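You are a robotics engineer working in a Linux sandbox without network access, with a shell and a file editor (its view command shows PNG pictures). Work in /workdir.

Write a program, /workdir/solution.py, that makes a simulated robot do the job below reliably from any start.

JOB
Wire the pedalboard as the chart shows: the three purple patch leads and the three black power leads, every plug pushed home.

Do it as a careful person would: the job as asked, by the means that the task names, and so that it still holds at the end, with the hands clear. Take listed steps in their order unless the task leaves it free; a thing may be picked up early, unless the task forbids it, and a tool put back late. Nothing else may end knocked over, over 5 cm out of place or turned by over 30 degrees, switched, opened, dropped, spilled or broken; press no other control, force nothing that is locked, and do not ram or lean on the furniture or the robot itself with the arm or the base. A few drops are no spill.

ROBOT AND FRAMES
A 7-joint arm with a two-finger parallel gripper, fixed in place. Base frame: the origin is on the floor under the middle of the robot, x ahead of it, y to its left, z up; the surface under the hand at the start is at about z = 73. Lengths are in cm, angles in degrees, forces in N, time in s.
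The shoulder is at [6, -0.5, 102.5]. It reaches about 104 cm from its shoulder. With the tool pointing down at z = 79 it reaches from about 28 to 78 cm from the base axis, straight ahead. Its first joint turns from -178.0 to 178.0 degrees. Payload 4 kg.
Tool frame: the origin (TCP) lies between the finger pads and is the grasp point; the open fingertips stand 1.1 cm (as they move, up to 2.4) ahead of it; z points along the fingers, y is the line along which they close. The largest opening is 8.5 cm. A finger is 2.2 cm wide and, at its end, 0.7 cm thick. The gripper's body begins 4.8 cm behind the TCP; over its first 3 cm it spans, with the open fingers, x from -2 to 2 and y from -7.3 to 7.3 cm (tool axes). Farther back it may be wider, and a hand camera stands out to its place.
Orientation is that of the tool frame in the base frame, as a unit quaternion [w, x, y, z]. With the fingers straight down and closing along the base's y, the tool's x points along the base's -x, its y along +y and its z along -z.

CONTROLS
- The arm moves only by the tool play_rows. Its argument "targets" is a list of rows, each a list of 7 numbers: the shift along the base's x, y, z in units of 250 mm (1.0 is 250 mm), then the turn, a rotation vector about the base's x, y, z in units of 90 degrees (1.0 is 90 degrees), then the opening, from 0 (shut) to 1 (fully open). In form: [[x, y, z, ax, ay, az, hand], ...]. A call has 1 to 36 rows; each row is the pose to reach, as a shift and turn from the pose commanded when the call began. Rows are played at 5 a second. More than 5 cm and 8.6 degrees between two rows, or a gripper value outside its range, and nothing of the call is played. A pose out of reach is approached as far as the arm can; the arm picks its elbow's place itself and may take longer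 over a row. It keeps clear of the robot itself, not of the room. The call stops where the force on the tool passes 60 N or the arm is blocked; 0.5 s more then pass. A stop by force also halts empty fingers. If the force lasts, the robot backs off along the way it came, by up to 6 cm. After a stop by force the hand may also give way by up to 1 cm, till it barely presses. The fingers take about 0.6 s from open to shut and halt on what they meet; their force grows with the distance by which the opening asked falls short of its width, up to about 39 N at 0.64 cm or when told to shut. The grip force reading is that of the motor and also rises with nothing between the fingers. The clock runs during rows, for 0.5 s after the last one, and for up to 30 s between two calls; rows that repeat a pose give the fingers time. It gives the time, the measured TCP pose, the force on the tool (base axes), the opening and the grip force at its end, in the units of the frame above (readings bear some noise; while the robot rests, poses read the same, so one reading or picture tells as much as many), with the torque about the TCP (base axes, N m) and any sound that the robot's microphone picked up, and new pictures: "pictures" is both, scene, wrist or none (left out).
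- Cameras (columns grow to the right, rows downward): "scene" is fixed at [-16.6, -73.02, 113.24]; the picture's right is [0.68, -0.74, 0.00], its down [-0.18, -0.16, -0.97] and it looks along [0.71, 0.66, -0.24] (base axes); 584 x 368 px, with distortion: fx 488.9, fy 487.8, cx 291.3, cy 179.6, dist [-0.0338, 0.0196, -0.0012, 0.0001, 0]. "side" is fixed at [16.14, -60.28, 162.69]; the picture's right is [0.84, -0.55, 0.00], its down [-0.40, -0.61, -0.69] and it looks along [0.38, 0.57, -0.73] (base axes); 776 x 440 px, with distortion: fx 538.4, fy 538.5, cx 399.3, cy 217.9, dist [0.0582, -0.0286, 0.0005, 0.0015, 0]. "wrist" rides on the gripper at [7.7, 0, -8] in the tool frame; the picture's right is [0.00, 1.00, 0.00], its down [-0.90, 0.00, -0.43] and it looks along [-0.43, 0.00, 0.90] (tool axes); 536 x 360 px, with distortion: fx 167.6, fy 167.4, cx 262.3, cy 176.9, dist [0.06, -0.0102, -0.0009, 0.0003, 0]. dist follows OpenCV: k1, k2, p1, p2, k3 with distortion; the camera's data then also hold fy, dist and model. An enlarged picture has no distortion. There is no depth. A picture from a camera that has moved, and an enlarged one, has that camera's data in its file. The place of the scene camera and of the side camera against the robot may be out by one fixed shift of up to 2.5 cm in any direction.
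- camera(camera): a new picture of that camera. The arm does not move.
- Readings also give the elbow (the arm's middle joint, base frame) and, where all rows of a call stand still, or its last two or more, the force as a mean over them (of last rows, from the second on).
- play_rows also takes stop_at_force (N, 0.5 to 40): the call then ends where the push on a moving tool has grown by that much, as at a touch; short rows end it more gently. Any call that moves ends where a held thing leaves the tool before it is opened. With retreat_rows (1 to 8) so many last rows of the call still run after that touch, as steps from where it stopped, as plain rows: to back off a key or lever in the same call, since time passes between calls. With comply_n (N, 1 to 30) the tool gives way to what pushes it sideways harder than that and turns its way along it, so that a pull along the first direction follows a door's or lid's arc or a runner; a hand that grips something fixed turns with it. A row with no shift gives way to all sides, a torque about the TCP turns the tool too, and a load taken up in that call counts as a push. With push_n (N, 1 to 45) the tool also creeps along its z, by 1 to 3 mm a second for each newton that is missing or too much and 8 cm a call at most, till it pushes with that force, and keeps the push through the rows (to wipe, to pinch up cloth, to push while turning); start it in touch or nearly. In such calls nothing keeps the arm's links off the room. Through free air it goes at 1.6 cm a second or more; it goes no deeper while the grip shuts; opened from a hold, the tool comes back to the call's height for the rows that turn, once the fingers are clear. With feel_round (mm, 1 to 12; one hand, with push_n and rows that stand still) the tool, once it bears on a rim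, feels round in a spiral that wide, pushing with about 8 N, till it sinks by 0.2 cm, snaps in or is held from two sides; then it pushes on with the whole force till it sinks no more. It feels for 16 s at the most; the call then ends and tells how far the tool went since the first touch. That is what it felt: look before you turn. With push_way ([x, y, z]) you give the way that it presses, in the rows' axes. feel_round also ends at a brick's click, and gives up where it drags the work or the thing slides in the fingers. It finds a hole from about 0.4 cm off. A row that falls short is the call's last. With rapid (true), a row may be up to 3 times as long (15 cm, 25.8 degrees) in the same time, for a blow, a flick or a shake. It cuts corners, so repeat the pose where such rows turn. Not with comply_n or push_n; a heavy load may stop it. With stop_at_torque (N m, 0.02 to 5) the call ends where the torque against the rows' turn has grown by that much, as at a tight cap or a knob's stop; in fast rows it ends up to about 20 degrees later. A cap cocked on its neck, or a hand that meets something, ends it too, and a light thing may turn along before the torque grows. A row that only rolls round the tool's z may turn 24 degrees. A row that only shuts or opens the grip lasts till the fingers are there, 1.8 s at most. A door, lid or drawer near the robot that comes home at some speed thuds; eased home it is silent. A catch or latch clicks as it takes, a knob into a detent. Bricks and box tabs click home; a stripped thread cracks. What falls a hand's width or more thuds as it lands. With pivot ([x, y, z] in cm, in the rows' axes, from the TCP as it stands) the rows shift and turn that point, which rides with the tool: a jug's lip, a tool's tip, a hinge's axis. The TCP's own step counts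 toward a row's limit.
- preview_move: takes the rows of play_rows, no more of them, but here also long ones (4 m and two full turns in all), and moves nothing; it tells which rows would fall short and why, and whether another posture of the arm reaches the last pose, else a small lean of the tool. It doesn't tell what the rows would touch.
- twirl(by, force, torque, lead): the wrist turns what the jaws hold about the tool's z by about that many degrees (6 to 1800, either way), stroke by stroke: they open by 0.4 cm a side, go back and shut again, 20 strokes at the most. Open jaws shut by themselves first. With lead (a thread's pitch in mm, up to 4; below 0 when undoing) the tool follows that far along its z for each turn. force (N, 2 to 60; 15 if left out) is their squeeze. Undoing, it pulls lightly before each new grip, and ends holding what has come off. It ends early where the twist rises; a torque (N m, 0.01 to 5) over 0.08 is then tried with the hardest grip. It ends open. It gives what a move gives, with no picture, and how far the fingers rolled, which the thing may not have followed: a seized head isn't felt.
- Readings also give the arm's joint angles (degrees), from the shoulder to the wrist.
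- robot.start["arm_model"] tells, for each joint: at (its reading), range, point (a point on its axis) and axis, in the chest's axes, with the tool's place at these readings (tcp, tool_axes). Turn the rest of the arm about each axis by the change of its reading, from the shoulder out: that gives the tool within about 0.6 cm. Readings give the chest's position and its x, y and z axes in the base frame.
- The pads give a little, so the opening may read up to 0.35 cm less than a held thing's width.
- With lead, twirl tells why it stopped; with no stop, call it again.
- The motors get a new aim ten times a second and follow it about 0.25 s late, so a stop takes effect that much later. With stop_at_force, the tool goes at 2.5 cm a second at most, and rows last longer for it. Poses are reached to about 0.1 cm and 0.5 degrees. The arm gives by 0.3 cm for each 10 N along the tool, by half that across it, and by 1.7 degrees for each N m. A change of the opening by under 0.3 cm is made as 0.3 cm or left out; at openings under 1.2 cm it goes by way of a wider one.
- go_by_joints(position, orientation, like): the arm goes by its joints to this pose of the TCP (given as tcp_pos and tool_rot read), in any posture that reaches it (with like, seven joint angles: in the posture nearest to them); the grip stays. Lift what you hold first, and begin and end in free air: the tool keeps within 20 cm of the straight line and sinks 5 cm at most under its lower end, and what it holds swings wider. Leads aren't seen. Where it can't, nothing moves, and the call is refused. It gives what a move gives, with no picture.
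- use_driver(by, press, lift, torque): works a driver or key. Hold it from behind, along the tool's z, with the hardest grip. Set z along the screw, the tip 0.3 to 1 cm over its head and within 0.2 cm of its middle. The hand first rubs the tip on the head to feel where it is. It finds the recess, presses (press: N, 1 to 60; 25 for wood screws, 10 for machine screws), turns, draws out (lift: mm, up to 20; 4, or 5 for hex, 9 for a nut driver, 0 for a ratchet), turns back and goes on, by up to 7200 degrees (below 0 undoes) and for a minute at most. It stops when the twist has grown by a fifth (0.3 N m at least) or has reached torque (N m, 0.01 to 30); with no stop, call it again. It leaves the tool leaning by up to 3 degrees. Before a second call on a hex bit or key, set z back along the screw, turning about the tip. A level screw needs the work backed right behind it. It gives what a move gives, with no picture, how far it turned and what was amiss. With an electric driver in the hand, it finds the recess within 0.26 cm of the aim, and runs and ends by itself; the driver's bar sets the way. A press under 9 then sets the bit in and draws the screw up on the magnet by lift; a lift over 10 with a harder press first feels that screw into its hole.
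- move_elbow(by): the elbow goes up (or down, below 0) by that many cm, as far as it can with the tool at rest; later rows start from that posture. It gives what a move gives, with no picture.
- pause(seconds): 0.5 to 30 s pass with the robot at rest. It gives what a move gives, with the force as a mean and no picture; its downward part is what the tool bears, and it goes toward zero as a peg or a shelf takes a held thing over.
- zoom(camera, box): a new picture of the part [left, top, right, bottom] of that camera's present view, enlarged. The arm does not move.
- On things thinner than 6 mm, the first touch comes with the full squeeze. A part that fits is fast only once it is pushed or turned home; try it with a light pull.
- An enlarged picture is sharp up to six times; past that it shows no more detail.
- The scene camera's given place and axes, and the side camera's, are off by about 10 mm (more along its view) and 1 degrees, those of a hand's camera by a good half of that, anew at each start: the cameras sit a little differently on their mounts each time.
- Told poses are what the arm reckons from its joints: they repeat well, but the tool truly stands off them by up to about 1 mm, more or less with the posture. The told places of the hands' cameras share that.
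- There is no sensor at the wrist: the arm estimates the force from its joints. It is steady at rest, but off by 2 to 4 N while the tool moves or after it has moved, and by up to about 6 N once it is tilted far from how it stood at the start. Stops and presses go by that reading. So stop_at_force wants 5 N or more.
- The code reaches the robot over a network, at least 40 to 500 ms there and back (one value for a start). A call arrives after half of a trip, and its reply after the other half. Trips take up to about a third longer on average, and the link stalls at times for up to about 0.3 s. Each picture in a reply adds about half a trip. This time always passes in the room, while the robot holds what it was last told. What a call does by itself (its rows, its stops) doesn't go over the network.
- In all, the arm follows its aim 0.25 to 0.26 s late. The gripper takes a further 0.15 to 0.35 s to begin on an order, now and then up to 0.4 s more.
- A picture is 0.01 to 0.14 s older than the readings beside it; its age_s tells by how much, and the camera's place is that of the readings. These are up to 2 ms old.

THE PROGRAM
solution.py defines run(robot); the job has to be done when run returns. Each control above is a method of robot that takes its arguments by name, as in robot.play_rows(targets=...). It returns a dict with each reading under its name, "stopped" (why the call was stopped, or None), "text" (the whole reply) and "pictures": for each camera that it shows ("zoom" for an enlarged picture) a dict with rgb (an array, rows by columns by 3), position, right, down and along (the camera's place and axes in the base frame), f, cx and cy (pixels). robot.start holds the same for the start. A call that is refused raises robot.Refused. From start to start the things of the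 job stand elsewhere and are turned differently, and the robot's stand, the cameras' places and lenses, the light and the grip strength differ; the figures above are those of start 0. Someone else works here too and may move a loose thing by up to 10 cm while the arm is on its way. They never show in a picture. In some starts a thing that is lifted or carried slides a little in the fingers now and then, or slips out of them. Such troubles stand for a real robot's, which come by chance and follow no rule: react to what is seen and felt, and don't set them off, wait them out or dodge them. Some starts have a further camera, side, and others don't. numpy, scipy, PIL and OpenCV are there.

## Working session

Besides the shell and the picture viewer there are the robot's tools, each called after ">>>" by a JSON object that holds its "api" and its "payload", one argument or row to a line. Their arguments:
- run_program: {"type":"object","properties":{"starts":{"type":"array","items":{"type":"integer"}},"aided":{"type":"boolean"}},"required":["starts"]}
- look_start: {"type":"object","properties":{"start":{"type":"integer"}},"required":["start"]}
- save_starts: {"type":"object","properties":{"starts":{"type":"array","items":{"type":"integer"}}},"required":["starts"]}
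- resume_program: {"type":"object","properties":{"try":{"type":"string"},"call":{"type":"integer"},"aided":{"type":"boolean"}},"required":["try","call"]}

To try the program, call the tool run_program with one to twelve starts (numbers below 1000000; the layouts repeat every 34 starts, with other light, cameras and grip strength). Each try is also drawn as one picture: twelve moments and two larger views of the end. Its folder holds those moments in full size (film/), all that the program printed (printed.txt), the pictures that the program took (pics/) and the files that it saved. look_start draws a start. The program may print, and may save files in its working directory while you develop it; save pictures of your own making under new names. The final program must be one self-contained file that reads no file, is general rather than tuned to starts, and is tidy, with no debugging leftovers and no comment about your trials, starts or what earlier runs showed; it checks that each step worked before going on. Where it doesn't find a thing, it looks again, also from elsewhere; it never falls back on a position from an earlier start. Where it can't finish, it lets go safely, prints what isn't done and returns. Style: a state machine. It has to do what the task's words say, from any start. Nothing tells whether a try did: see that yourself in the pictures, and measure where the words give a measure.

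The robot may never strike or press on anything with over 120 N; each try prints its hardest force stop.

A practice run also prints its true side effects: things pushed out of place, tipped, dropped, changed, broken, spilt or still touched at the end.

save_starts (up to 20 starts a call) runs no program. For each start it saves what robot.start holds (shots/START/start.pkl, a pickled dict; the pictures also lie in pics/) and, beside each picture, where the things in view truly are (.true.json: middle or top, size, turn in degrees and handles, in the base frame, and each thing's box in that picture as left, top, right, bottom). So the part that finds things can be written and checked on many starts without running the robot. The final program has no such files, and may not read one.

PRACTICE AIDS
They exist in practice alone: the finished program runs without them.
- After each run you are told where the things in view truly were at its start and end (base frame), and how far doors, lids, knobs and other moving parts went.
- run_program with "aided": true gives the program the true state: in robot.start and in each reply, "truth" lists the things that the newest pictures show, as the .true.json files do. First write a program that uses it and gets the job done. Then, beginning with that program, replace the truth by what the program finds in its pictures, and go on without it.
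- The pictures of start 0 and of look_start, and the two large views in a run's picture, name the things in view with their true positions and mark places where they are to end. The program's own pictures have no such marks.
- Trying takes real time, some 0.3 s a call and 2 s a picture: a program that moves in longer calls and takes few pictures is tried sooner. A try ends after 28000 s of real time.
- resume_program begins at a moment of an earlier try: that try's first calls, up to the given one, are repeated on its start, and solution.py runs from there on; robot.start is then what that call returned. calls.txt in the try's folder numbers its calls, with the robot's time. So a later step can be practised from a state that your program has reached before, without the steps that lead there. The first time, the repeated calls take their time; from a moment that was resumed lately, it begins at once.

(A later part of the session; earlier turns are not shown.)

```bash
cd /workdir && cat src/f_job.py
```

```text
# ---------------------------------------------------------------- the job

@dataclass
class Link:
    """One line of the chart: the socket plugged first, the other, and to which side (1: left) the lead is laid out."""
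    kind: Kind
    first: str
    second: str
    side: int
    tries: int = 0

    @property
    def ends(self):
        return self.first, self.second


def chart_links():
    """The links in an order that leaves bare board beside each first socket for the lead's other plug."""
    return [Link(JACK, "PHASER IN", "BOOST OUT", 1), Link(POWER, "POWER 9V", "PHASER 9V", -1),
            Link(POWER, "POWER 12V", "REVERB 12V", -1), Link(JACK, "PHASER OUT", "REVERB IN", -1),
            Link(POWER, "BOOST 18V", "POWER 18V", 1), Link(JACK, "BOOST IN", "INPUT OUT", 1)]


LOOKOUTS = (45, 16, 20), (45, -10, 0), (30, 35, 45), (55, 10, 10), (35, 10, 20), (40, -30, -30)
LOOKOUT_HEIGHT = 116.0
WIDE_BOX = (97, 0, 427, 220)
CARRY_HEIGHT = 11.5
SIGHTING_GAP = 1.5
FACE_GIVE = 0.6
STUCK_DEPTH = 0.9
CATCH_DEPTH = 1.45
CAUGHT_FORCE = 6.5
MOST_TRIES = 20
MOST_TRIES_FOR_A_PLUG = 5
MOST_PUSHES = 5
MOST_SHOVE = 0.5
MOST_INSPECTIONS = 4
MOST_REFUSALS = 8


class Job:
    """The state machine: each state is a method that returns the next one."""

    def __init__(self, robot):
        self.arm = Arm(robot)
        self.fix = np.zeros(6)
        self.first_pose = self.arm.pose
        self.lookouts = iter(LOOKOUTS)
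        self.bench = None
        self.landmark = None
        self.links = chart_links()
        self.link = None
        self.loose = []
        self.unused = []
        self.duds = []
        self.expected = None
        self.plug = None
        self.grasp = None
        self.stroke = None
        self.held = None
        self.idle_force = None
        self.trail = []
        self.disorder = False
        self.tries = 0
        self.failed_grasps = 0
        self.inspections = 0
        self.refusals = 0

    def run(self):
        state = self.find_board
        while state is not None:
            try:
                state = state()
            except self.arm.robot.Refused:
                self.refusals += 1
                state = self.recover if self.refusals <= MOST_REFUSALS else None
        plugged = self.bench.plugged if self.bench is not None else {}
        missing = [name for link in self.links for name in link.ends if name not in plugged]
        print(f"Not plugged: {', '.join(missing)}." if missing else "All six leads are plugged in.")

    # ---- the link in hand

    @property
    def row(self):
        return self.bench.row

    def open_ends(self, link):
        return [name for name in link.ends if name not in self.bench.plugged]

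    def root(self, link):
        """Where the cable of a lead with one plug home leaves that plug; else None."""
        home = [name for name in link.ends if name in self.bench.plugged]
        return self.bench.seated(link.kind, home[0]).at(link.kind.length) if len(home) == 1 else None

    @property
    def anchored(self):
        return self.root(self.link) is not None

    @property
    def socket(self):
        return self.open_ends(self.link)[0]

    # ---- moving and looking

    def over(self, u, v, h, yaw=0.0, lean=0.0):
        return pose_of(self.row.world([u, v, h]), self.row.yaw + yaw, lean)

    def raised(self, pose, height):
        return self.arm.within_reach(np.r_[pose[:2], max(pose[2], self.row.origin[2] + height), pose[3:]])

    def travel(self, pose):
        """Go to pose through free air, over whatever stands between."""
        outline = hand_outline(max(self.arm.opening, self.arm.width))
        for height in (0, 14, 22, 30, 38):
            stops = [self.raised(self.arm.aim, height), self.raised(pose, height), pose] if height else [pose]
            way = np.vstack([np.linspace(a, b, 12) for a, b in zip([self.arm.aim, *stops], stops)])[2:-2]
            if min(self.bench.clearance(from_hand(step, outline)) for step in way) > 1.0:
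                break
        if self.arm.move(*stops):
            return True
        self.arm.move(self.raised(self.arm.aim, 22))
        return self.arm.take_posture(self.raised(pose, 22)) and self.arm.move(pose)

    def carry(self, *stops, step=3.0):
        """Move the held plug, slowly and feeling for a pull once leads lie in disorder; False if lost or caught."""
        arm, guard = self.arm, {"stop_at_force": 12} if self.disorder else {}
        for leg in [[stop] for stop in stops] if self.disorder else [stops]:
            self.trail.append(arm.aim)
            arm.move(*leg, step=step, **guard)
            if arm.halted or arm.empty:
                return False
            self.trail += leg
        return True

    def box_around(self, *points):
        """The part of the wrist camera's view that spans these points, given in the hand's axes."""
        lens = View(self.arm.robot.start["pictures"]["wrist"], self.fix).in_hand(self.first_pose)
        pixels = lens.project(points)
        half = min(np.ptp(pixels[:, 1]) / 2, 85.0) * np.array([1.5, 1.0])
        middle = np.clip(pixels.mean(0), half, lens.rgb.shape[1::-1] - half)
        return *(middle - half), *(middle + half)

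    def sight(self, box, distance):
        """An enlarged picture, cut off above the fingers, with its colours."""
        view = View(self.arm.picture(box), self.fix)
        fingers = view.project(from_hand(self.arm.pose, [-1.3, 0.0, -FINGERTIP]))
        view.rgb = view.rgb[:max(int(fingers[1]), 100)]
        return view, plug_colours(view, distance)

    def look(self, point, distance, aside=np.zeros(3), breadth=None):
        """A sight of point from that distance and so far aside: a wide one, or one that spans breadth."""
        arm = self.arm
        outline = hand_outline(max(arm.opening, arm.width))
        stances = [(self.row.yaw, 0), *((arm.azimuth(point), lean) for lean in range(0, 55, 6))]
        for farther, (yaw, lean) in itertools.product((0, 5, 10), stances):
            pose = pose_of(point + aside, yaw, lean)
            pose[:3] = from_hand(pose, np.array([-0.1, 0.0, 1.0]) * (distance + farther) - CAMERA_SEAT)
            if arm.reaches(pose, spare=1.5) and self.bench.clearance(from_hand(pose, outline)) > 2.0:
                self.travel(pose)
                break
        local = (point - arm.pose[:3]) @ hand_axes(arm.pose)
        box = WIDE_BOX if breadth is None else self.box_around(local - [breadth / 2, 0, 0], local + [breadth / 2, 0, 0])
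        return self.sight(box, np.linalg.norm(local - CAMERA_SEAT))

    def search(self, point, distance=28.0):
        """Look around point and bring the list of loose plugs up to date."""
        sight = self.look(point, distance)
        self.bench.note_clutter(sight)
        view = sight[0]
        found = [plug for kind in (JACK, POWER) for plug in find_plugs(kind, sight, point, 30.0, self.bench.floor)
                 if self.bench.in_sight(plug.point, view) and (plug.score > 0.65 or not near(plug, self.duds, 1.5))]

        def in_plain_view(plug):
            return (np.linalg.norm(plug.point - point) < 0.7 * distance and self.bench.in_sight(plug.point, view)
                    and view.holds([plug.at(-0.5), plug.at(plug.kind.length + 0.5)]))

        def in_socket(plug):
            return any(np.linalg.norm(view.project(plug.point) - view.project(self.bench.seated(kind, name).point))
                       < 1.6 * view.focal[0] / distance for name, kind in self.bench.plugged.items())

        kept = [old for old in self.loose if not in_plain_view(old) and not near(old, found, 2.0)]
        self.loose = kept + [plug for plug in found if not in_socket(plug)]

    def search_everywhere(self):
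        for u, v in ((-9, -24), (10, -34), (23, -32), (-9, -2), (-9, 22), (10, 30), (24, 28)):
            self.search(self.row.world([u, v, 0.0]))

    def in_hand(self):
        """A picture through the jaws, and the marks of the held plug in it."""
        self.arm.settle()
        view = View(self.arm.picture(self.box_around((-4.2, 0.0, -1.7), (9.0, 0.0, -1.7))), self.fix)
        return view, marks_in_hand(self.held, (view.in_hand(self.arm.pose), plug_colours(view, 12.0, 0.03)))

    def held_square(self):
        """Whether the plug just gripped lies in the jaws as planned; notes its tilt."""
        view, marks = self.in_hand()
        if clear_marks(marks)[0]:
            self.held = nose_tilted(self.held, view.in_hand(self.arm.pose), marks[0, 0])
        say("   gripped %.2f d%.2f y%.2f (%.1f %.1f)" % (marks[0, 0], marks[1, 0] - marks[0, 0], marks[1, 1], *marks[:, 2]), self.arm.width, "TILT %.1f" % self.held.pitch if self.held.pitch else "")
        return np.abs(marks[clear_marks(marks), 0]).min(initial=1.0) < 0.7

    def gripping(self):
        return abs(self.arm.width - (2 * self.link.kind.radius - 0.1)) < 0.22

    # ---- getting to know the bench

    def find_board(self):
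        """Look for the pedal row from the lookouts not yet tried."""
        arm = self.arm
        arm.move(pose_of([*arm.aim[:2], max(arm.aim[2], LOOKOUT_HEIGHT)], arm.aim[3]))
        arm.turn_wrist_over()
        for x, y, yaw in self.lookouts:
            lookout = arm.within_reach(pose_of([x, y, LOOKOUT_HEIGHT], yaw))
            if arm.joints[5] < 0 and arm.move(lookout) or arm.take_posture(lookout):
                row, score = find_row(View(arm.picture()), TABLE_HEIGHT + BOARD_THICKNESS)
                if score > 0.5:
                    self.bench = Bench(row)
                    return self.feel_board
        return self.finish

    def feel_board(self):
        """Touch the bare board with the shut fingers to learn its height."""
        self.arm.opening = 0.0
        row, score = find_row(self.overview(), self.row.origin[2])
        if score > 0.5:
            self.bench = Bench(row)
        self.bench.note_clutter(self.look(self.row.world([-8.0, -3.0, 0.0]), 28.0))
        spots = self.row.world([(u, v, 0.0) for u in (-6, -9) for v in (-3, 2, -9, 8)])
        spot = spots[np.argmax(np.minimum(self.bench.room(spots), 3.5))]
        self.arm.move(pose_of(spot + 9 * UP, self.row.yaw), pose_of(spot + (FINGERTIP + 1.5) * UP, self.row.yaw))
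        touched = not self.arm.move(self.arm.shifted(-3.0 * UP), step=0.25, stop_at_force=7)
        self.row.origin[2] = self.arm.pose[2] - FINGERTIP - 0.05
        self.arm.move(self.arm.shifted(6 * UP))
        return self.survey_row if touched else self.find_board

    def survey_row(self):
        """Sight the sockets from several sides; this also tells how the camera sits on the hand."""
        self.arm.opening = FULL_OPENING
        for back in (0.0, 2.0):
            pictures = []
            for u, v, h, yaw in ((-6, 13, 9, 0), (-4, 3, 9, -40), (-10, -3, 14, 0), (-4, -9, 9, 40), (-6, -19, 9, 0)):
                self.arm.move(self.over(u - back, v, h + back, yaw))
                pictures.append(self.arm.picture((112, 130, 412, 330)))
            survey = survey_sockets(pictures, self.row, self.fix)
            if survey is not None:
                self.fix, row, sides = survey
                self.bench = Bench(row, sides)
                say("row", np.round(self.row.origin, 2), round(self.row.yaw, 1), np.round(self.fix, 2))
                return self.survey_leads
        return self.find_board

    def overview(self):
        self.travel(self.arm.within_reach(self.over(4, -4, 30)))
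        return View(self.arm.picture(), self.fix)

    def follow_row(self):
        """Look whether the board has been moved, and follow it."""
        for _ in range(2):
            row, score = track_row(*self.landmark, self.overview(), self.row)
            moved = max(np.linalg.norm(row.origin - self.row.origin), abs(row.yaw - self.row.yaw))
            say("   follow %.2f" % score, np.round(self.row.local(row.origin)[:2], 2), round(row.yaw - self.row.yaw, 2))
            if score > 0.7:
                self.bench.row = row
            if moved < 1.0:
                break

    def sight_chart(self):
        self.travel(self.arm.within_reach(self.over(2, -4, 30, lean=30)))
        self.bench.chart = find_chart(View(self.arm.picture(WIDE_BOX), self.fix), self.row) or self.bench.chart

    def survey_leads(self):
        """Note how the row looks from above, and find the chart and the loose plugs."""
        self.arm.opening = 3.0
        self.landmark = self.overview(), copy.deepcopy(self.row)
        self.sight_chart()
        self.search_everywhere()
        say("chart", np.round(self.row.local(self.bench.chart.origin)), "plugs", *["%s%d,%d" % (p.kind.colour[0], *np.round(self.row.local(p.point)[:2])) for p in self.loose])
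        return self.choose_link

    # ---- choosing and taking a plug

    def choose_link(self):
        """Turn to the next link that is not yet made."""
        waiting = [link for link in self.links if self.open_ends(link) and link.tries < MOST_TRIES]
        if not waiting:
            return self.inspect
        self.link, self.expected, self.tries, self.failed_grasps = waiting[0], None, 0, 0
        return self.choose_plug

    def partner(self, plug):
        """The other plug of a lead that still lies folded."""
        return next((other for other in self.loose if other is not plug and near(plug, [other], 5.5)
                     and abs(wrap(other.yaw - plug.yaw)) < 20), None)

    def tethered(self, plug, link):
        """Whether plug may be the loose end of that link's lead, when its other end is plugged in."""
        root = self.root(link)
        return (link.kind is plug.kind and root is not None and not near(plug, self.unused, 1.5)
                and np.linalg.norm(plug.at(link.kind.length) - root) < link.kind.cable + 2.0)

    def best_plug(self):
        """The loose plug that suits the next socket best, or None."""
        plugs = [plug for plug in self.loose if plug.kind is self.link.kind]
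        if self.anchored:
            plugs = [plug for plug in plugs if self.tethered(plug, self.link)]
        else:
            plugs = [plug for plug in plugs
                     if self.partner(plug) or not any(self.tethered(plug, link) for link in self.links)]

        def cost(plug):
            partner = self.partner(plug)
            doubt = 40 * max(0.0, 0.65 - plug.score) + 30 * sum(near(plug, [dud], 1.5) for dud in self.duds)
            doubt += 25 * (not self.anchored and self.bench.under_cables(plug.point))
            if self.expected is not None:
                return doubt + np.linalg.norm(plug.point - self.expected) + 30 * (self.anchored and partner is not None)
            outward = heading(plug.yaw + 90 * self.link.side)
            wrong_hand = partner is not None and (partner.point - plug.point) @ outward < 0
            return (doubt + np.linalg.norm(plug.point - self.row.world([-12.0, 0.0, 0.0])) + 6 * wrong_hand
                    + 25 * (not self.bench.on_board(plug.point)))

        return min(plugs, key=cost, default=None)

    def choose_plug(self):
        """Pick the plug for the next socket, from a fresh look at where it should be."""
< truncated lines 325-403 >
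...hoose_plug
        view = View(self.arm.picture(self.box_around((-7.0, 0.0, -8.7), (7.0, 0.0, -8.7))), self.fix)
        again = fit_plug(self.plug, [(view, plug_colours(view, 19.0))])
        if again.score < 0.3 or np.linalg.norm(again.point - self.plug.point) > 0.5:
            self.failed_grasps += 1
            say("   moved", round(again.score, 2), np.round(again.point - self.plug.point, 2))
            return self.choose_plug
        self.idle_force = self.arm.force
        self.arm.move(self.grasp.pose + 0.2 * (self.grasp.hover - self.grasp.pose))
        return self.grip

    def grip(self):
        """Shut the jaws on the plug and check the hold."""
        arm, grasp = self.arm, self.grasp
        arm.move(grasp.pose, step=0.5, stop_at_force=12)
        short = (grasp.pose[:3] - arm.pose[:3]) @ hand_axes(arm.pose)
        if np.linalg.norm(short) < 0.5:
            arm.set_opening(0.0)
        say("   grasp", grasp.true, np.round([wrap(grasp.pose[3] - self.plug.yaw), *grasp.pose[4:]]), "short %.2f" % short[2], "width", arm.width)
        self.held = dataclasses.replace(grasp.held, point=grasp.held.point + short * UP)
        if not self.gripping() or grasp.true and not self.held_square():
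            self.held = None
            self.failed_grasps += 1
            arm.set_opening(grasp.opening)
            arm.move(grasp.hover)
            return self.choose_plug
        return self.lift

    def lift(self):
        """Raise the plug, and feel whether it has caught on another cable."""
        hover, self.trail = self.grasp.hover, []
        for stop in (hover, self.raised(hover, CARRY_HEIGHT + 1)):
            if not self.carry(stop) or np.linalg.norm(self.arm.force - self.idle_force) > CAUGHT_FORCE:
                return self.put_back
        if not self.grasp.true:
            return self.put_down
        return self.bring if self.anchored else self.lay_out

    def put_down(self):
        """Lay the held plug on bare board, where it can be taken true."""
        arm = self.arm
        if not self.carry(self.raised(arm.aim, CARRY_HEIGHT + 1)):
            return self.put_back
        self.bench.note_clutter(self.sight(WIDE_BOX, 22.0))
        pose, lying = plan_rest(self.held, arm, self.bench, self.root(self.link))
        start = plan_run_up(pose, lying, arm, self.bench, self.root(self.link))
        say("   put down", np.round(self.row.local(lying.point)), round(wrap(lying.yaw - self.row.yaw)), "back %.0f" % np.linalg.norm((start - pose)[:2]))
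        if not self.carry(self.raised(start, CARRY_HEIGHT + 1), start, pose + np.r_[1.5 * UP, 0, 0, 0], step=2.5):
            return self.put_back
        arm.move(pose, step=0.5, stop_at_force=10)
        arm.set_opening(2.8)
        arm.move(self.raised(arm.aim, CARRY_HEIGHT))
        self.held, self.expected, self.failed_grasps = None, lying.point, 0
        return self.choose_plug

    def put_back(self):
        """Take a plug whose lead is caught back the way it came, and let go of it."""
        arm, self.disorder = self.arm, True
        if arm.empty:
            return self.lost
        say("   caught", arm.force)
        arm.move(*self.trail[::-1], step=2.0, stop_at_force=20)
        arm.set_opening(self.grasp.opening)
        arm.move(np.r_[from_hand(arm.aim, 9 * UP), arm.aim[3:]])
        self.held, self.expected = None, self.plug.point
        self.failed_grasps += 1
        return self.choose_plug

    def lost(self):
        """The plug has left the jaws."""
        say("   lost", self.arm.width)
        self.expected = self.row.world([*self.row.local(self.arm.pose[:3])[:2] - [5.0, 0.0], 0.0])
        self.held, self.failed_grasps = None, 0
        self.arm.opening = 0.0
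        self.arm.move(self.raised(self.arm.aim, 16))
        return self.choose_plug

    # ---- carrying it and pushing it home

    def before_socket(self, gap):
        """The pose that holds the plug's tip that far before the socket."""
        pose = pose_of(np.zeros(3), self.row.yaw, -self.held.pitch)
        pose[:3] = self.bench.socket(self.socket) - gap * heading(self.row.yaw) - from_hand(pose, self.held.at(0))
        return pose

    def lay_out(self):
        """Lift the lead till it hangs, and lower it toward its socket so that the free plug lies on bare board."""
        arm, kind, board = self.arm, self.link.kind, self.bench.board
        end = self.raised(self.before_socket(SIGHTING_GAP), CARRY_HEIGHT)
        hang = kind.cable + kind.length - 0.5
        first, last = self.row.local(arm.aim[:3]), self.row.local(end[:3])
        landing = self.row.world([-11.0, last[1] + self.link.side * (hang - 10.0), 0.0])
        landing = self.row.local(board.world(np.clip(board.local(landing), *LANDING_CORNERS)))
        above = np.array([landing[0] + 6.0, landing[1], hang + 1.0])
        turned = arm.aim[3] - self.row.yaw
        stops = [self.over(*first[:2], height, turned) for height in (20.0, hang + 7)]
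        stops += [self.over(above[0], first[1], hang + 7, turned / 2), self.over(*above[:2], hang + 7)]
        if not self.carry(*map(arm.within_reach, stops)):
            return self.put_back
        arm.play([arm.aim] * 4)
        self.loose = [plug for plug in self.loose if not near(plug, [self.plug], 6.0)]
        self.unused = [plug for plug in self.loose if self.partner(plug)]
        arc = [self.over(*(above + (last - above) * [math.sin(angle), math.sin(angle), 1 - math.cos(angle)]))
               for angle in np.linspace(0, math.pi / 2, 10)]
        self.expected = self.row.world(landing - [0, 5 * self.link.side, 0])
        return self.plug_in if self.carry(*map(arm.within_reach, arc[:-1]), end, step=2.0) else self.put_back

    def bring(self):
        """Carry the second plug over the leads already in place."""
        stops = self.arm.aim, self.before_socket(SIGHTING_GAP)
        return self.plug_in if self.carry(*(self.raised(stop, CARRY_HEIGHT) for stop in stops)) else self.put_back

    def sight_socket(self, view):
        """Bring the row's place up to date by the socket seen through the jaws; False if it is not seen."""
        side = self.bench.sides[self.socket]
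        spots = spot_sockets(view, self.row, side, side, 0.9) or spot_sockets(view, self.row, side, side, 0.35, 0.33)
        if not spots:
            say("   NO SOCKET")
            return False
        ray, socket = self.row.world(spots[0]) - view.position, self.bench.socket(self.socket)
        shift = view.position + ray * (socket[2] - view.position[2]) / ray[2] - socket
        say("   socket", np.round(shift @ turn("z", self.row.yaw), 2)[:2])
        self.row.origin = self.row.origin + shift
        return True

    def line_up(self):
        """Bring the plug before its socket and sight both through the jaws; False if it is not fit to be pushed."""
        if not self.gripping() or not self.arm.move(self.before_socket(SIGHTING_GAP), step=1.0, stop_at_force=18):
            return False
        view, marks = self.in_hand()
        say("   in hand %.2f d%.2f y%.2f (%.1f %.1f)" % (marks[0, 0], marks[1, 0] - marks[0, 0], marks[1, 1], *marks[:, 2]), self.arm.width)
        held = slipped(self.held, marks)
        if held is None or not self.gripping():
            return False
        self.held = held
        say("   HELD %.2f %.2f %.2f %.1f" % (*held.point, held.pitch))
        return -0.4 < held.point[0] < 0.8 and abs(held.pitch) < 14 and (self.sight_socket(view) or self.tries > 1)

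    def plug_in(self):
        """Push the plug into its socket; after a miss try higher or lower, whichever lets it in deeper."""
        arm, depths, notch, places = self.arm, {}, 0, []
        while len(depths) < MOST_PUSHES and self.line_up():
            places.append(self.row.origin)
            if np.linalg.norm(places[-1] - places[0]) > MOST_SHOVE:
                break
            home, depths[notch] = self.push_home(0.16 * notch)
            if home:
                self.bench.plugged[self.socket] = self.link.kind
                self.held, self.tries, self.failed_grasps = None, 0, 0
                arm.set_opening(arm.width + 0.7)
                arm.move(self.raised(arm.aim, CARRY_HEIGHT + 2), step=3.0)
                return self.choose_plug
            best = max(depths, key=lambda tried: depths[tried] - 0.06 * abs(tried))
            untried = [other for other in range(3, -4, -1) if other not in depths]
            notch = min(untried, key=lambda other: abs(other - best))
        return self.put_down

    def push_home(self, upward):
        """Feel the plug in, then push harder till it snaps home; gives whether it did, and how deep it went."""
        arm, kind = self.arm, self.link.kind
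        ahead, face = np.r_[heading(self.row.yaw), 0, 0, 0], self.before_socket(0.0) + np.r_[upward * UP, 0, 0, 0]
        if not arm.move(face - 0.6 * ahead):
            return False, -1.0
        rest, arm.sounds = arm.force.copy(), ""
        depth = -0.55
        for touch in (9, 15):
            arm.play([face + ahead * step for step in np.arange(depth + 0.25, kind.depth, 0.25)], stop_at_force=touch)
            depth = (arm.pose - face) @ ahead
            say("   stop %.2f" % depth, touch)
            if not FACE_GIVE < depth < kind.depth - CATCH_DEPTH:
                break
        hardest = 16.0 if self.link.tries < 6 else 24.0
        for lead in np.arange(0.55, 1.6, 0.2) if depth >= kind.depth - CATCH_DEPTH else ():
            way = kind.depth + lead - (arm.aim - face) @ ahead
            arm.play([arm.aim + ahead * step for step in np.linspace(0, way, 2 + int(4 * abs(way)))])
            depth, push = (arm.pose - face) @ ahead, (rest - arm.force) @ ahead[:3]
            say("   press %.2f %.0f %.0f" % (depth, push, arm.force[2] - rest[2]), arm.sounds.strip())
            if "snap" in arm.sounds or push > hardest or depth > kind.depth + 0.6:
                break
        for _ in range(4 if kind is JACK else 0):
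            if "snap" not in arm.sounds and STUCK_DEPTH < depth < kind.depth + 0.3:
                self.rock(face + depth * ahead, depth)
                depth = (arm.pose - face) @ ahead
                say("   rock %.2f" % depth, arm.sounds.strip())
        home = "snap" in arm.sounds
        arm.play([arm.aim - ahead * ((arm.aim - arm.pose) @ ahead - 0.1)])
        if not home:
            say("   MISS")
            arm.move(face - SIGHTING_GAP * ahead, step=0.6)
        return home, depth

    def rock(self, straight, depth):
        """Push on a jack plug that sticks at that pose and depth while rocking it about the socket's mouth."""
        mouth = self.held.at(depth)
        goal = from_hand(straight, mouth) + min(1.15, self.link.kind.depth + 0.9 - depth) * heading(self.row.yaw)
        poses = [straight + [0, 0, 0, 0, lean, 0] for lean in (0, 0, 0, 2, 4, 4, 2, 0, -2, -4, -4, -2, 0, 2, 1, 0, 0)]
        self.arm.play([np.r_[goal - hand_axes(pose) @ mouth, pose[3:]] for pose in poses])

    # ---- the end

    def see_seated(self, names, aside):
        """For those of the named sockets whose plug is seen, how far it stands out beyond its place."""
        middle = np.mean([self.bench.socket(name) for name in names], 0) - 2.0 * heading(self.row.yaw)
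        sight = self.look(middle, 20.0, aside * heading(self.row.yaw + 90), breadth=14.0)
        gaps = {}
        for name in names:
            seated = self.bench.seated(self.bench.plugged[name], name)
            guesses = [dataclasses.replace(seated, point=seated.point - out * seated.axis)
                       for out in np.arange(0.0, seated.kind.depth, 0.7)]
            seen = max((fit_plug(guess, [sight]) for guess in guesses), key=lambda plug: plug.score)
            out, sideways, _ = self.row.local(seated.point) - self.row.local(seen.point)
            say("   seat", name, "%.2f %.2f %.2f" % (out, sideways, seen.score))
            if seen.score > 0.45 and abs(sideways) < 0.6:
                gaps[name] = out
        return gaps

    def inspect(self):
        """Look at every plug in its socket once more, and see to any that has come loose."""
        plugged, gaps = self.bench.plugged, {}
        for aside, (right, left) in itertools.product((0.0, 6.0, -6.0), ((5.0, 30.0), (-9.0, 5.0), (-30.0, -9.0))):
            names = [name for name in plugged if name not in gaps and right < SOCKETS[name] < left]
            if names:
                gaps.update(self.see_seated(names, aside))
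        self.inspections += 1
        usual = np.median(list(gaps.values()) or 0.0)
        loose = [name for name in gaps if gaps[name] - usual > 0.4]
        gone = [name for name in plugged if name not in gaps]
        last = self.inspections >= MOST_INSPECTIONS
        for name in gone + loose * last:
            del plugged[name]
        if last or not (gone or loose):
            return self.finish
        if not loose:
            return self.choose_link
        self.link = next(link for link in self.links if loose[0] in link.ends)
        return functools.partial(self.draw_out, loose[0], gaps[loose[0]])

    def draw_out(self, name, gap=0.0):
        """Take the plug that stands by gap out of that socket in hand again."""
        arm, kind = self.arm, self.link.kind
        self.plug, self.tries = self.bench.seated(kind, name), 0
        held = Plug(kind, (0.7 - FINGERTIP) * UP, 0.0)
        pose = pose_of(self.plug.point - gap * self.plug.axis - held.point, self.row.yaw)
        self.grasp = Grasp(pose, 2 * kind.radius + 0.7, held, True)
        arm.opening = self.grasp.opening
        if self.travel(self.raised(pose, CARRY_HEIGHT)) and arm.move(pose, step=0.5, stop_at_force=12):
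            arm.set_opening(0.0)
        say("   draw out", name, arm.width)
        if arm.empty or self.gripping():
            del self.bench.plugged[name]
        if not self.gripping():
            arm.set_opening(self.grasp.opening)
            arm.move(self.raised(arm.aim, CARRY_HEIGHT))
            return self.choose_plug
        arm.move(arm.shifted(-(kind.depth + 1.0) * self.plug.axis), step=0.3)
        self.held, self.trail = held, []
        return self.bring if self.anchored else self.lay_out

    def recover(self):
        """Go on after the robot has refused a call, or give up when that keeps happening."""
        self.arm.aim = self.arm.pose
        if self.refusals > MOST_REFUSALS - 2:
            return self.finish
        if self.held is not None:
            return self.put_down
        return self.find_board if self.link is None else self.choose_link

    def finish(self):
        """Let go of any plug where it touches down, and draw the hand clear."""
        if self.held is not None:
            self.arm.move(np.r_[self.arm.aim[:2], self.row.origin[2], self.arm.aim[3:]], step=0.5, stop_at_force=7)
            self.arm.set_opening(3.0)
        if self.bench is not None:
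            self.arm.move(self.raised(self.arm.aim, 28))


def run(robot):
    Job(robot).run()
```

```bash
cd /workdir && sed -n '/c217\|\[2[0-9][0-9] /,$p' runs/040_start224421/notes.txt | grep -v "stop \|socket \[" | cut -c1-160 | head -220
```

```text
[205 356s]    in hand 0.25 d-0.22 y0.00 (0.9 1.1) 1.16
[205 356s]    HELD 0.13 0.00 -1.96 6.4
[208 361s]    press 1.05 13 5 snap
[217 373s] POWER 12V plug [  7.6 -33.6   0.6] 0 free 0.20 -0 score 0.66 0.71 
[222 382s]    grasp False [ 0. 18.  0.] short -0.04 width 1.12
[226 386s]    put down [ -4. -29.   1.] 0 back 11
[233 401s]    follow 1.00 [-0.07 -0.04] -0.01
[239 411s] POWER 12V plug [ -3.5 -29.    0.6] 5 free 0.54 -9 score 0.48 0.63 PROPPED
[244 421s]    grasp True [ 0. -9.  0.] short 0.01 width 1.12
[246 422s]    gripped 0.01 d-0.02 y-0.05 (0.9 0.6) 1.12 
[254 442s]    in hand -0.02 d0.03 y-0.08 (0.9 1.2) 1.12
[254 442s]    HELD -0.00 -0.08 -1.69 0.0
[257 448s]    press 0.28 25 7 
[258 448s]    MISS
[262 453s]    in hand -0.02 d-0.02 y0.00 (0.7 1.2) 1.12
[262 453s]    HELD -0.03 -0.08 -1.69 0.0
[265 458s]    press 0.27 26 6 
[266 459s]    MISS
[270 464s]    in hand -0.04 d0.01 y-0.02 (0.8 1.2) 1.12
[270 464s]    HELD -0.06 -0.10 -1.69 0.0
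[273 469s]    press 0.27 22 6 
[274 470s]    MISS
[278 474s]    in hand 0.00 d-0.12 y0.01 (0.7 1.2) 1.12
[278 474s]    HELD -0.11 -0.09 -1.69 3.4
[281 480s]    press 0.37 21 2 
[282 481s]    MISS
[286 485s]    in hand 0.00 d-0.12 y-0.02 (0.7 1.2) 1.12
[286 485s]    HELD -0.16 -0.11 -1.68 7.3
[289 490s]    press 0.33 21 3 
[290 491s]    MISS
[293 495s]    put down [-12.  10.   1.] 0 back 11
[300 511s]    follow 1.00 [-0.08 -0.01] -0.03
[306 519s] POWER 12V plug [-11.8   9.9   0.6] -4 free 0.20 -5 score 0.66 0.75 
[311 527s]    grasp True [0. 0. 0.] short -0.01 width 1.09
[313 528s]    gripped 0.14 d0.04 y0.01 (0.9 0.6) 1.09 
[321 551s]    in hand 0.09 d0.01 y-0.02 (0.8 1.1) 1.12
[321 551s]    HELD 0.09 -0.02 -1.85 0.0
[324 557s]    press 1.06 7 4 snap
[333 569s] REVERB 12V plug [-10.6 -19.8   0.6] -65 free -0.04 -2 score 0.90 0.90 
[333 569s]    INJECT -6.3 z -1.94
[338 579s]    grasp True [-0.  6.  0.] short -0.03 width 1.12
[340 580s]    gripped 0.13 d0.09 y0.07 (0.7 0.6) 1.12 
[346 591s]    in hand 0.14 d0.09 y0.06 (0.8 1.0) 1.12
[346 591s]    HELD 0.18 0.06 -2.16 0.0
[349 596s]    press 0.73 17 8 
[350 597s]    MISS
[354 602s]    in hand -0.09 d0.06 y-0.07 (0.7 1.0) 1.12
[354 602s]    HELD 0.13 -0.01 -2.16 0.0
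[357 606s]    press 0.65 18 4 
[358 607s]    MISS
[362 612s]    in hand 0.01 d0.07 y0.02 (0.9 1.0) 1.12
[362 612s]    HELD 0.17 0.01 -2.16 0.0
[365 617s]    press 0.76 17 6 
[366 618s]    MISS
[370 622s]    in hand -0.04 d0.02 y0.00 (0.9 1.0) 1.12
[370 622s]    HELD 0.14 0.01 -2.16 0.0
[373 628s]    press 0.71 16 0 
[374 629s]    press 0.73 18 1 
[375 630s]    MISS
[379 634s]    in hand -0.01 d0.03 y0.00 (0.9 1.0) 1.12
[379 634s]    HELD 0.15 0.01 -2.16 0.0
[382 640s]    press 0.89 13 6 
[383 641s]    press 0.91 15 5 
[384 642s]    press 0.92 19 6 
[385 643s]    MISS
[388 647s]    put down [ -9. -23.   1.] 0 back 11
[395 662s]    follow 1.00 [ 0.32 -0.16] 0.58
[401 670s] REVERB 12V plug [ -9.6 -22.4   0.6] -26 free 0.14 -4 score 0.68 0.72 
[401 670s]    INJECT -4.7 z -1.91
[406 678s]    grasp True [0. 5. 0.] short -0.05 width 1.16
[408 680s]    gripped 0.30 d0.03 y-0.26 (0.8 0.6) 1.16 
[414 690s]    in hand 0.25 d0.03 y0.00 (0.9 1.0) 1.16
[414 690s]    HELD 0.27 0.00 -2.10 0.0
[417 695s]    press 0.78 16 6 
[418 696s]    MISS
[422 700s]    in hand 0.03 d0.02 y-0.02 (0.9 1.0) 1.16
[422 700s]    HELD 0.31 -0.02 -2.10 0.0
[425 705s]    press 0.78 15 4 
[426 706s]    press 0.81 19 5 
[427 707s]    MISS
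[431 712s]    in hand -0.15 d0.12 y0.04 (0.8 1.0) 1.16
[431 712s]    HELD 0.23 0.02 -2.12 -3.0
[434 717s]    press 1.12 11 4 snap
[444 733s] PHASER OUT plug [ 5.4 32.5  0.7] 0 free 0.19 1 score 1.08 1.13 
[444 733s]    INJECT -3.6 z -1.79
[449 741s]    grasp True [0. 4. 0.] short -0.01 width 1.29
[451 742s]    gripped 0.06 d0.00 y0.00 (0.6 1.3) 1.29 TILT -2.9
[460 768s]    in hand -0.05 d0.01 y0.00 (0.9 1.1) 1.29
[460 768s]    HELD -0.04 0.00 -1.83 -3.0
[463 774s]    press 2.80 11 1 
[464 776s]    press 3.03 11 1 snap
[473 788s] REVERB IN plug [-12.9 -28.1   0.7] -60 free 0.16 -0 score 1.08 1.11 
[473 788s]    INJECT -3.2 z -1.79
[478 797s]    grasp True [0. 3. 0.] short -0.01 width 1.29
[480 799s]    gripped 0.04 d-0.04 y0.04 (0.9 1.3) 1.29 
[486 810s]    in hand 0.04 d0.01 y0.01 (0.7 0.9) 1.29
[486 810s]    HELD 0.05 0.01 -1.91 0.0
[490 819s]    press 2.97 10 3 
[491 820s]    press 3.14 10 3 snap
[501 834s] BOOST 18V plug [ 19.8 -29.4  -0.6] 100 free 0.09 -7 score 0.81 0.86 
[502 837s] !! None ['out of reach, approached as far as the arm can: row 6 (row 6: joint 4 at its end (1 is at the shoulder); short by 0.2 cm and 5.0 degrees)']
[509 855s]    grasp False [ 35. -32.   0.] short 0.03 width 1.12
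[513 859s]    put down [ -4. -31.   1.] 75 back 11
[519 875s]    follow 1.00 [-0.09 -0.01] -0.05
[525 885s] BOOST 18V plug [ -5.1 -30.5   0.6] 129 free 0.31 5 score 0.67 0.75 
[525 885s]    INJECT -6.6 z -1.94
[527 892s]    moved 0.59 [ 0.62 -0.05  0.  ]
[530 900s]    follow 1.00 [-0.03 -0.01] 0.03
[536 910s] BOOST 18V plug [ -5.1 -30.5   0.6] 129 free 0.28 4 score 0.67 0.75 
[536 910s]    INJECT -7.3 z -1.95
[541 922s]    grasp True [0. 7. 0.] short -0.06 width 1.12
[543 923s]    gripped 0.65 d-0.32 y0.15 (0.7 0.5) 1.12 
[552 951s]    in hand 0.67 d-0.25 y0.00 (0.7 1.1) 1.12
[552 951s]    HELD 0.49 0.00 -2.15 6.3
[555 956s]    press 0.74 15 3 
[556 957s]    press 0.78 18 4 
[557 958s]    MISS
[561 962s]    in hand 0.03 d-0.01 y0.02 (0.7 1.0) 1.09
[561 962s]    HELD 0.52 0.02 -2.15 6.4
[564 967s]    press 0.68 15 2 
[565 968s]    press 0.72 18 4 
[566 969s]    MISS
[570 974s]    in hand 0.03 d-0.00 y0.00 (0.8 1.0) 1.09
[570 974s]    HELD 0.54 0.02 -2.15 6.4
[573 978s]    press 0.75 17 7 
[574 979s]    MISS
[578 984s]    in hand -0.03 d0.01 y0.04 (0.7 1.0) 1.09
[578 984s]    HELD 0.52 0.06 -2.15 6.3
[581 989s]    press 0.70 15 1 
[582 990s]    press 0.73 18 2 
[583 991s]    MISS
[587 996s]    in hand -0.04 d0.04 y-0.04 (0.9 1.0) 1.09
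[587 996s]    HELD 0.49 0.02 -2.16 5.1
[590 1001s]    press 1.24 10 7 snap
[600 1015s] POWER 18V plug [-12.5  33.1   0.6] 75 free -0.09 -2 score 0.78 0.79 
[600 1015s]    INJECT 4.4 z -1.91
[605 1025s]    grasp True [ 0. -4.  0.] short -0.02 width 1.12
[607 1026s]    gripped 0.19 d-0.25 y-0.14 (1.0 0.8) 1.12 
[613 1039s]    in hand 0.23 d-0.19 y-0.02 (0.9 1.1) 1.12
[613 1039s]    HELD 0.13 -0.02 -1.96 5.2
[616 1043s]    press 1.06 9 2 snap
[627 1059s] BOOST IN plug [19.2 32.8 -0.5] -71 free 0.45 -2 score 0.95 1.00 
[628 1062s] !! None ['out of reach, approached as far as the arm can: row 7 (row 7: joint 4 at its end (1 is at the shoulder); short by 0.4 cm and 6.0 degrees)'
[635 1079s]    grasp False [-48. -32.   0.] short -0.02 width 1.33
[639 1084s]    put down [-1. 32.  1.] -74 back 11
[646 1102s]    follow 1.00 [-0.05 -0.01] -0.03
[652 1111s] BOOST IN plug [-0.8 32.8  0.7] -74 free 0.22 -2 score 1.07 1.10 
[652 1111s]    INJECT 0.1 z -1.74
[657 1121s]    grasp True [ 0. -0.  0.] short -0.01 width 1.29
[659 1122s]    gripped 0.04 d-0.04 y0.04 (0.7 1.2) 1.29 
[667 1144s]    in hand 0.04 d-0.04 y-0.05 (0.9 1.1) 1.29
[667 1144s]    HELD 0.01 -0.05 -1.75 0.0
[670 1151s]    press 2.89 14 2 
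[671 1152s]    press 3.07 15 2 snap
[681 1166s] INPUT OUT plug [-14.2  24.4   0.7] 58 free 0.22 1 score 1.05 1.10 
[681 1166s]    INJECT 2.2 z -1.77
[686 1175s]    grasp True [ 0. -2.  0.] short -0.04 width 1.29
[688 1176s]    gripped 0.18 d-0.17 y-0.06 (0.9 1.3) 1.29 TILT 2.8
[694 1188s]    in hand 0.16 d0.03 y-0.04 (0.9 1.1) 1.29
[694 1188s]    HELD 0.15 -0.04 -1.78 1.5
[697 1195s]    press 2.99 10 -1 snap
[702 1201s]    seat BOOST OUT 0.10 0.03 0.98
[702 1201s]    seat BOOST 18V 0.11 0.11 0.91
[702 1201s]    seat BOOST IN 0.05 -0.02 1.00
[702 1201s]    seat INPUT OUT 0.12 -0.03 1.00
[704 1204s]    seat PHASER IN 0.08 -0.05 1.01
[704 1204s]    seat POWER 9V 0.06 -0.03 0.74
[704 1204s]    seat POWER 12V 0.11 -0.03 0.63
[704 1204s]    seat POWER 18V 0.07 -0.05 0.69
[706 1207s]    seat PHASER 9V 0.14 -0.07 0.96
[706 1207s]    seat REVERB 12V 0.12 -0.07 0.94
[706 1207s]    seat PHASER OUT 0.08 -0.07 1.03
[706 1207s]    seat REVERB IN 0.05 -0.04 1.02
[707 1209s] All six leads are plugged in.
```

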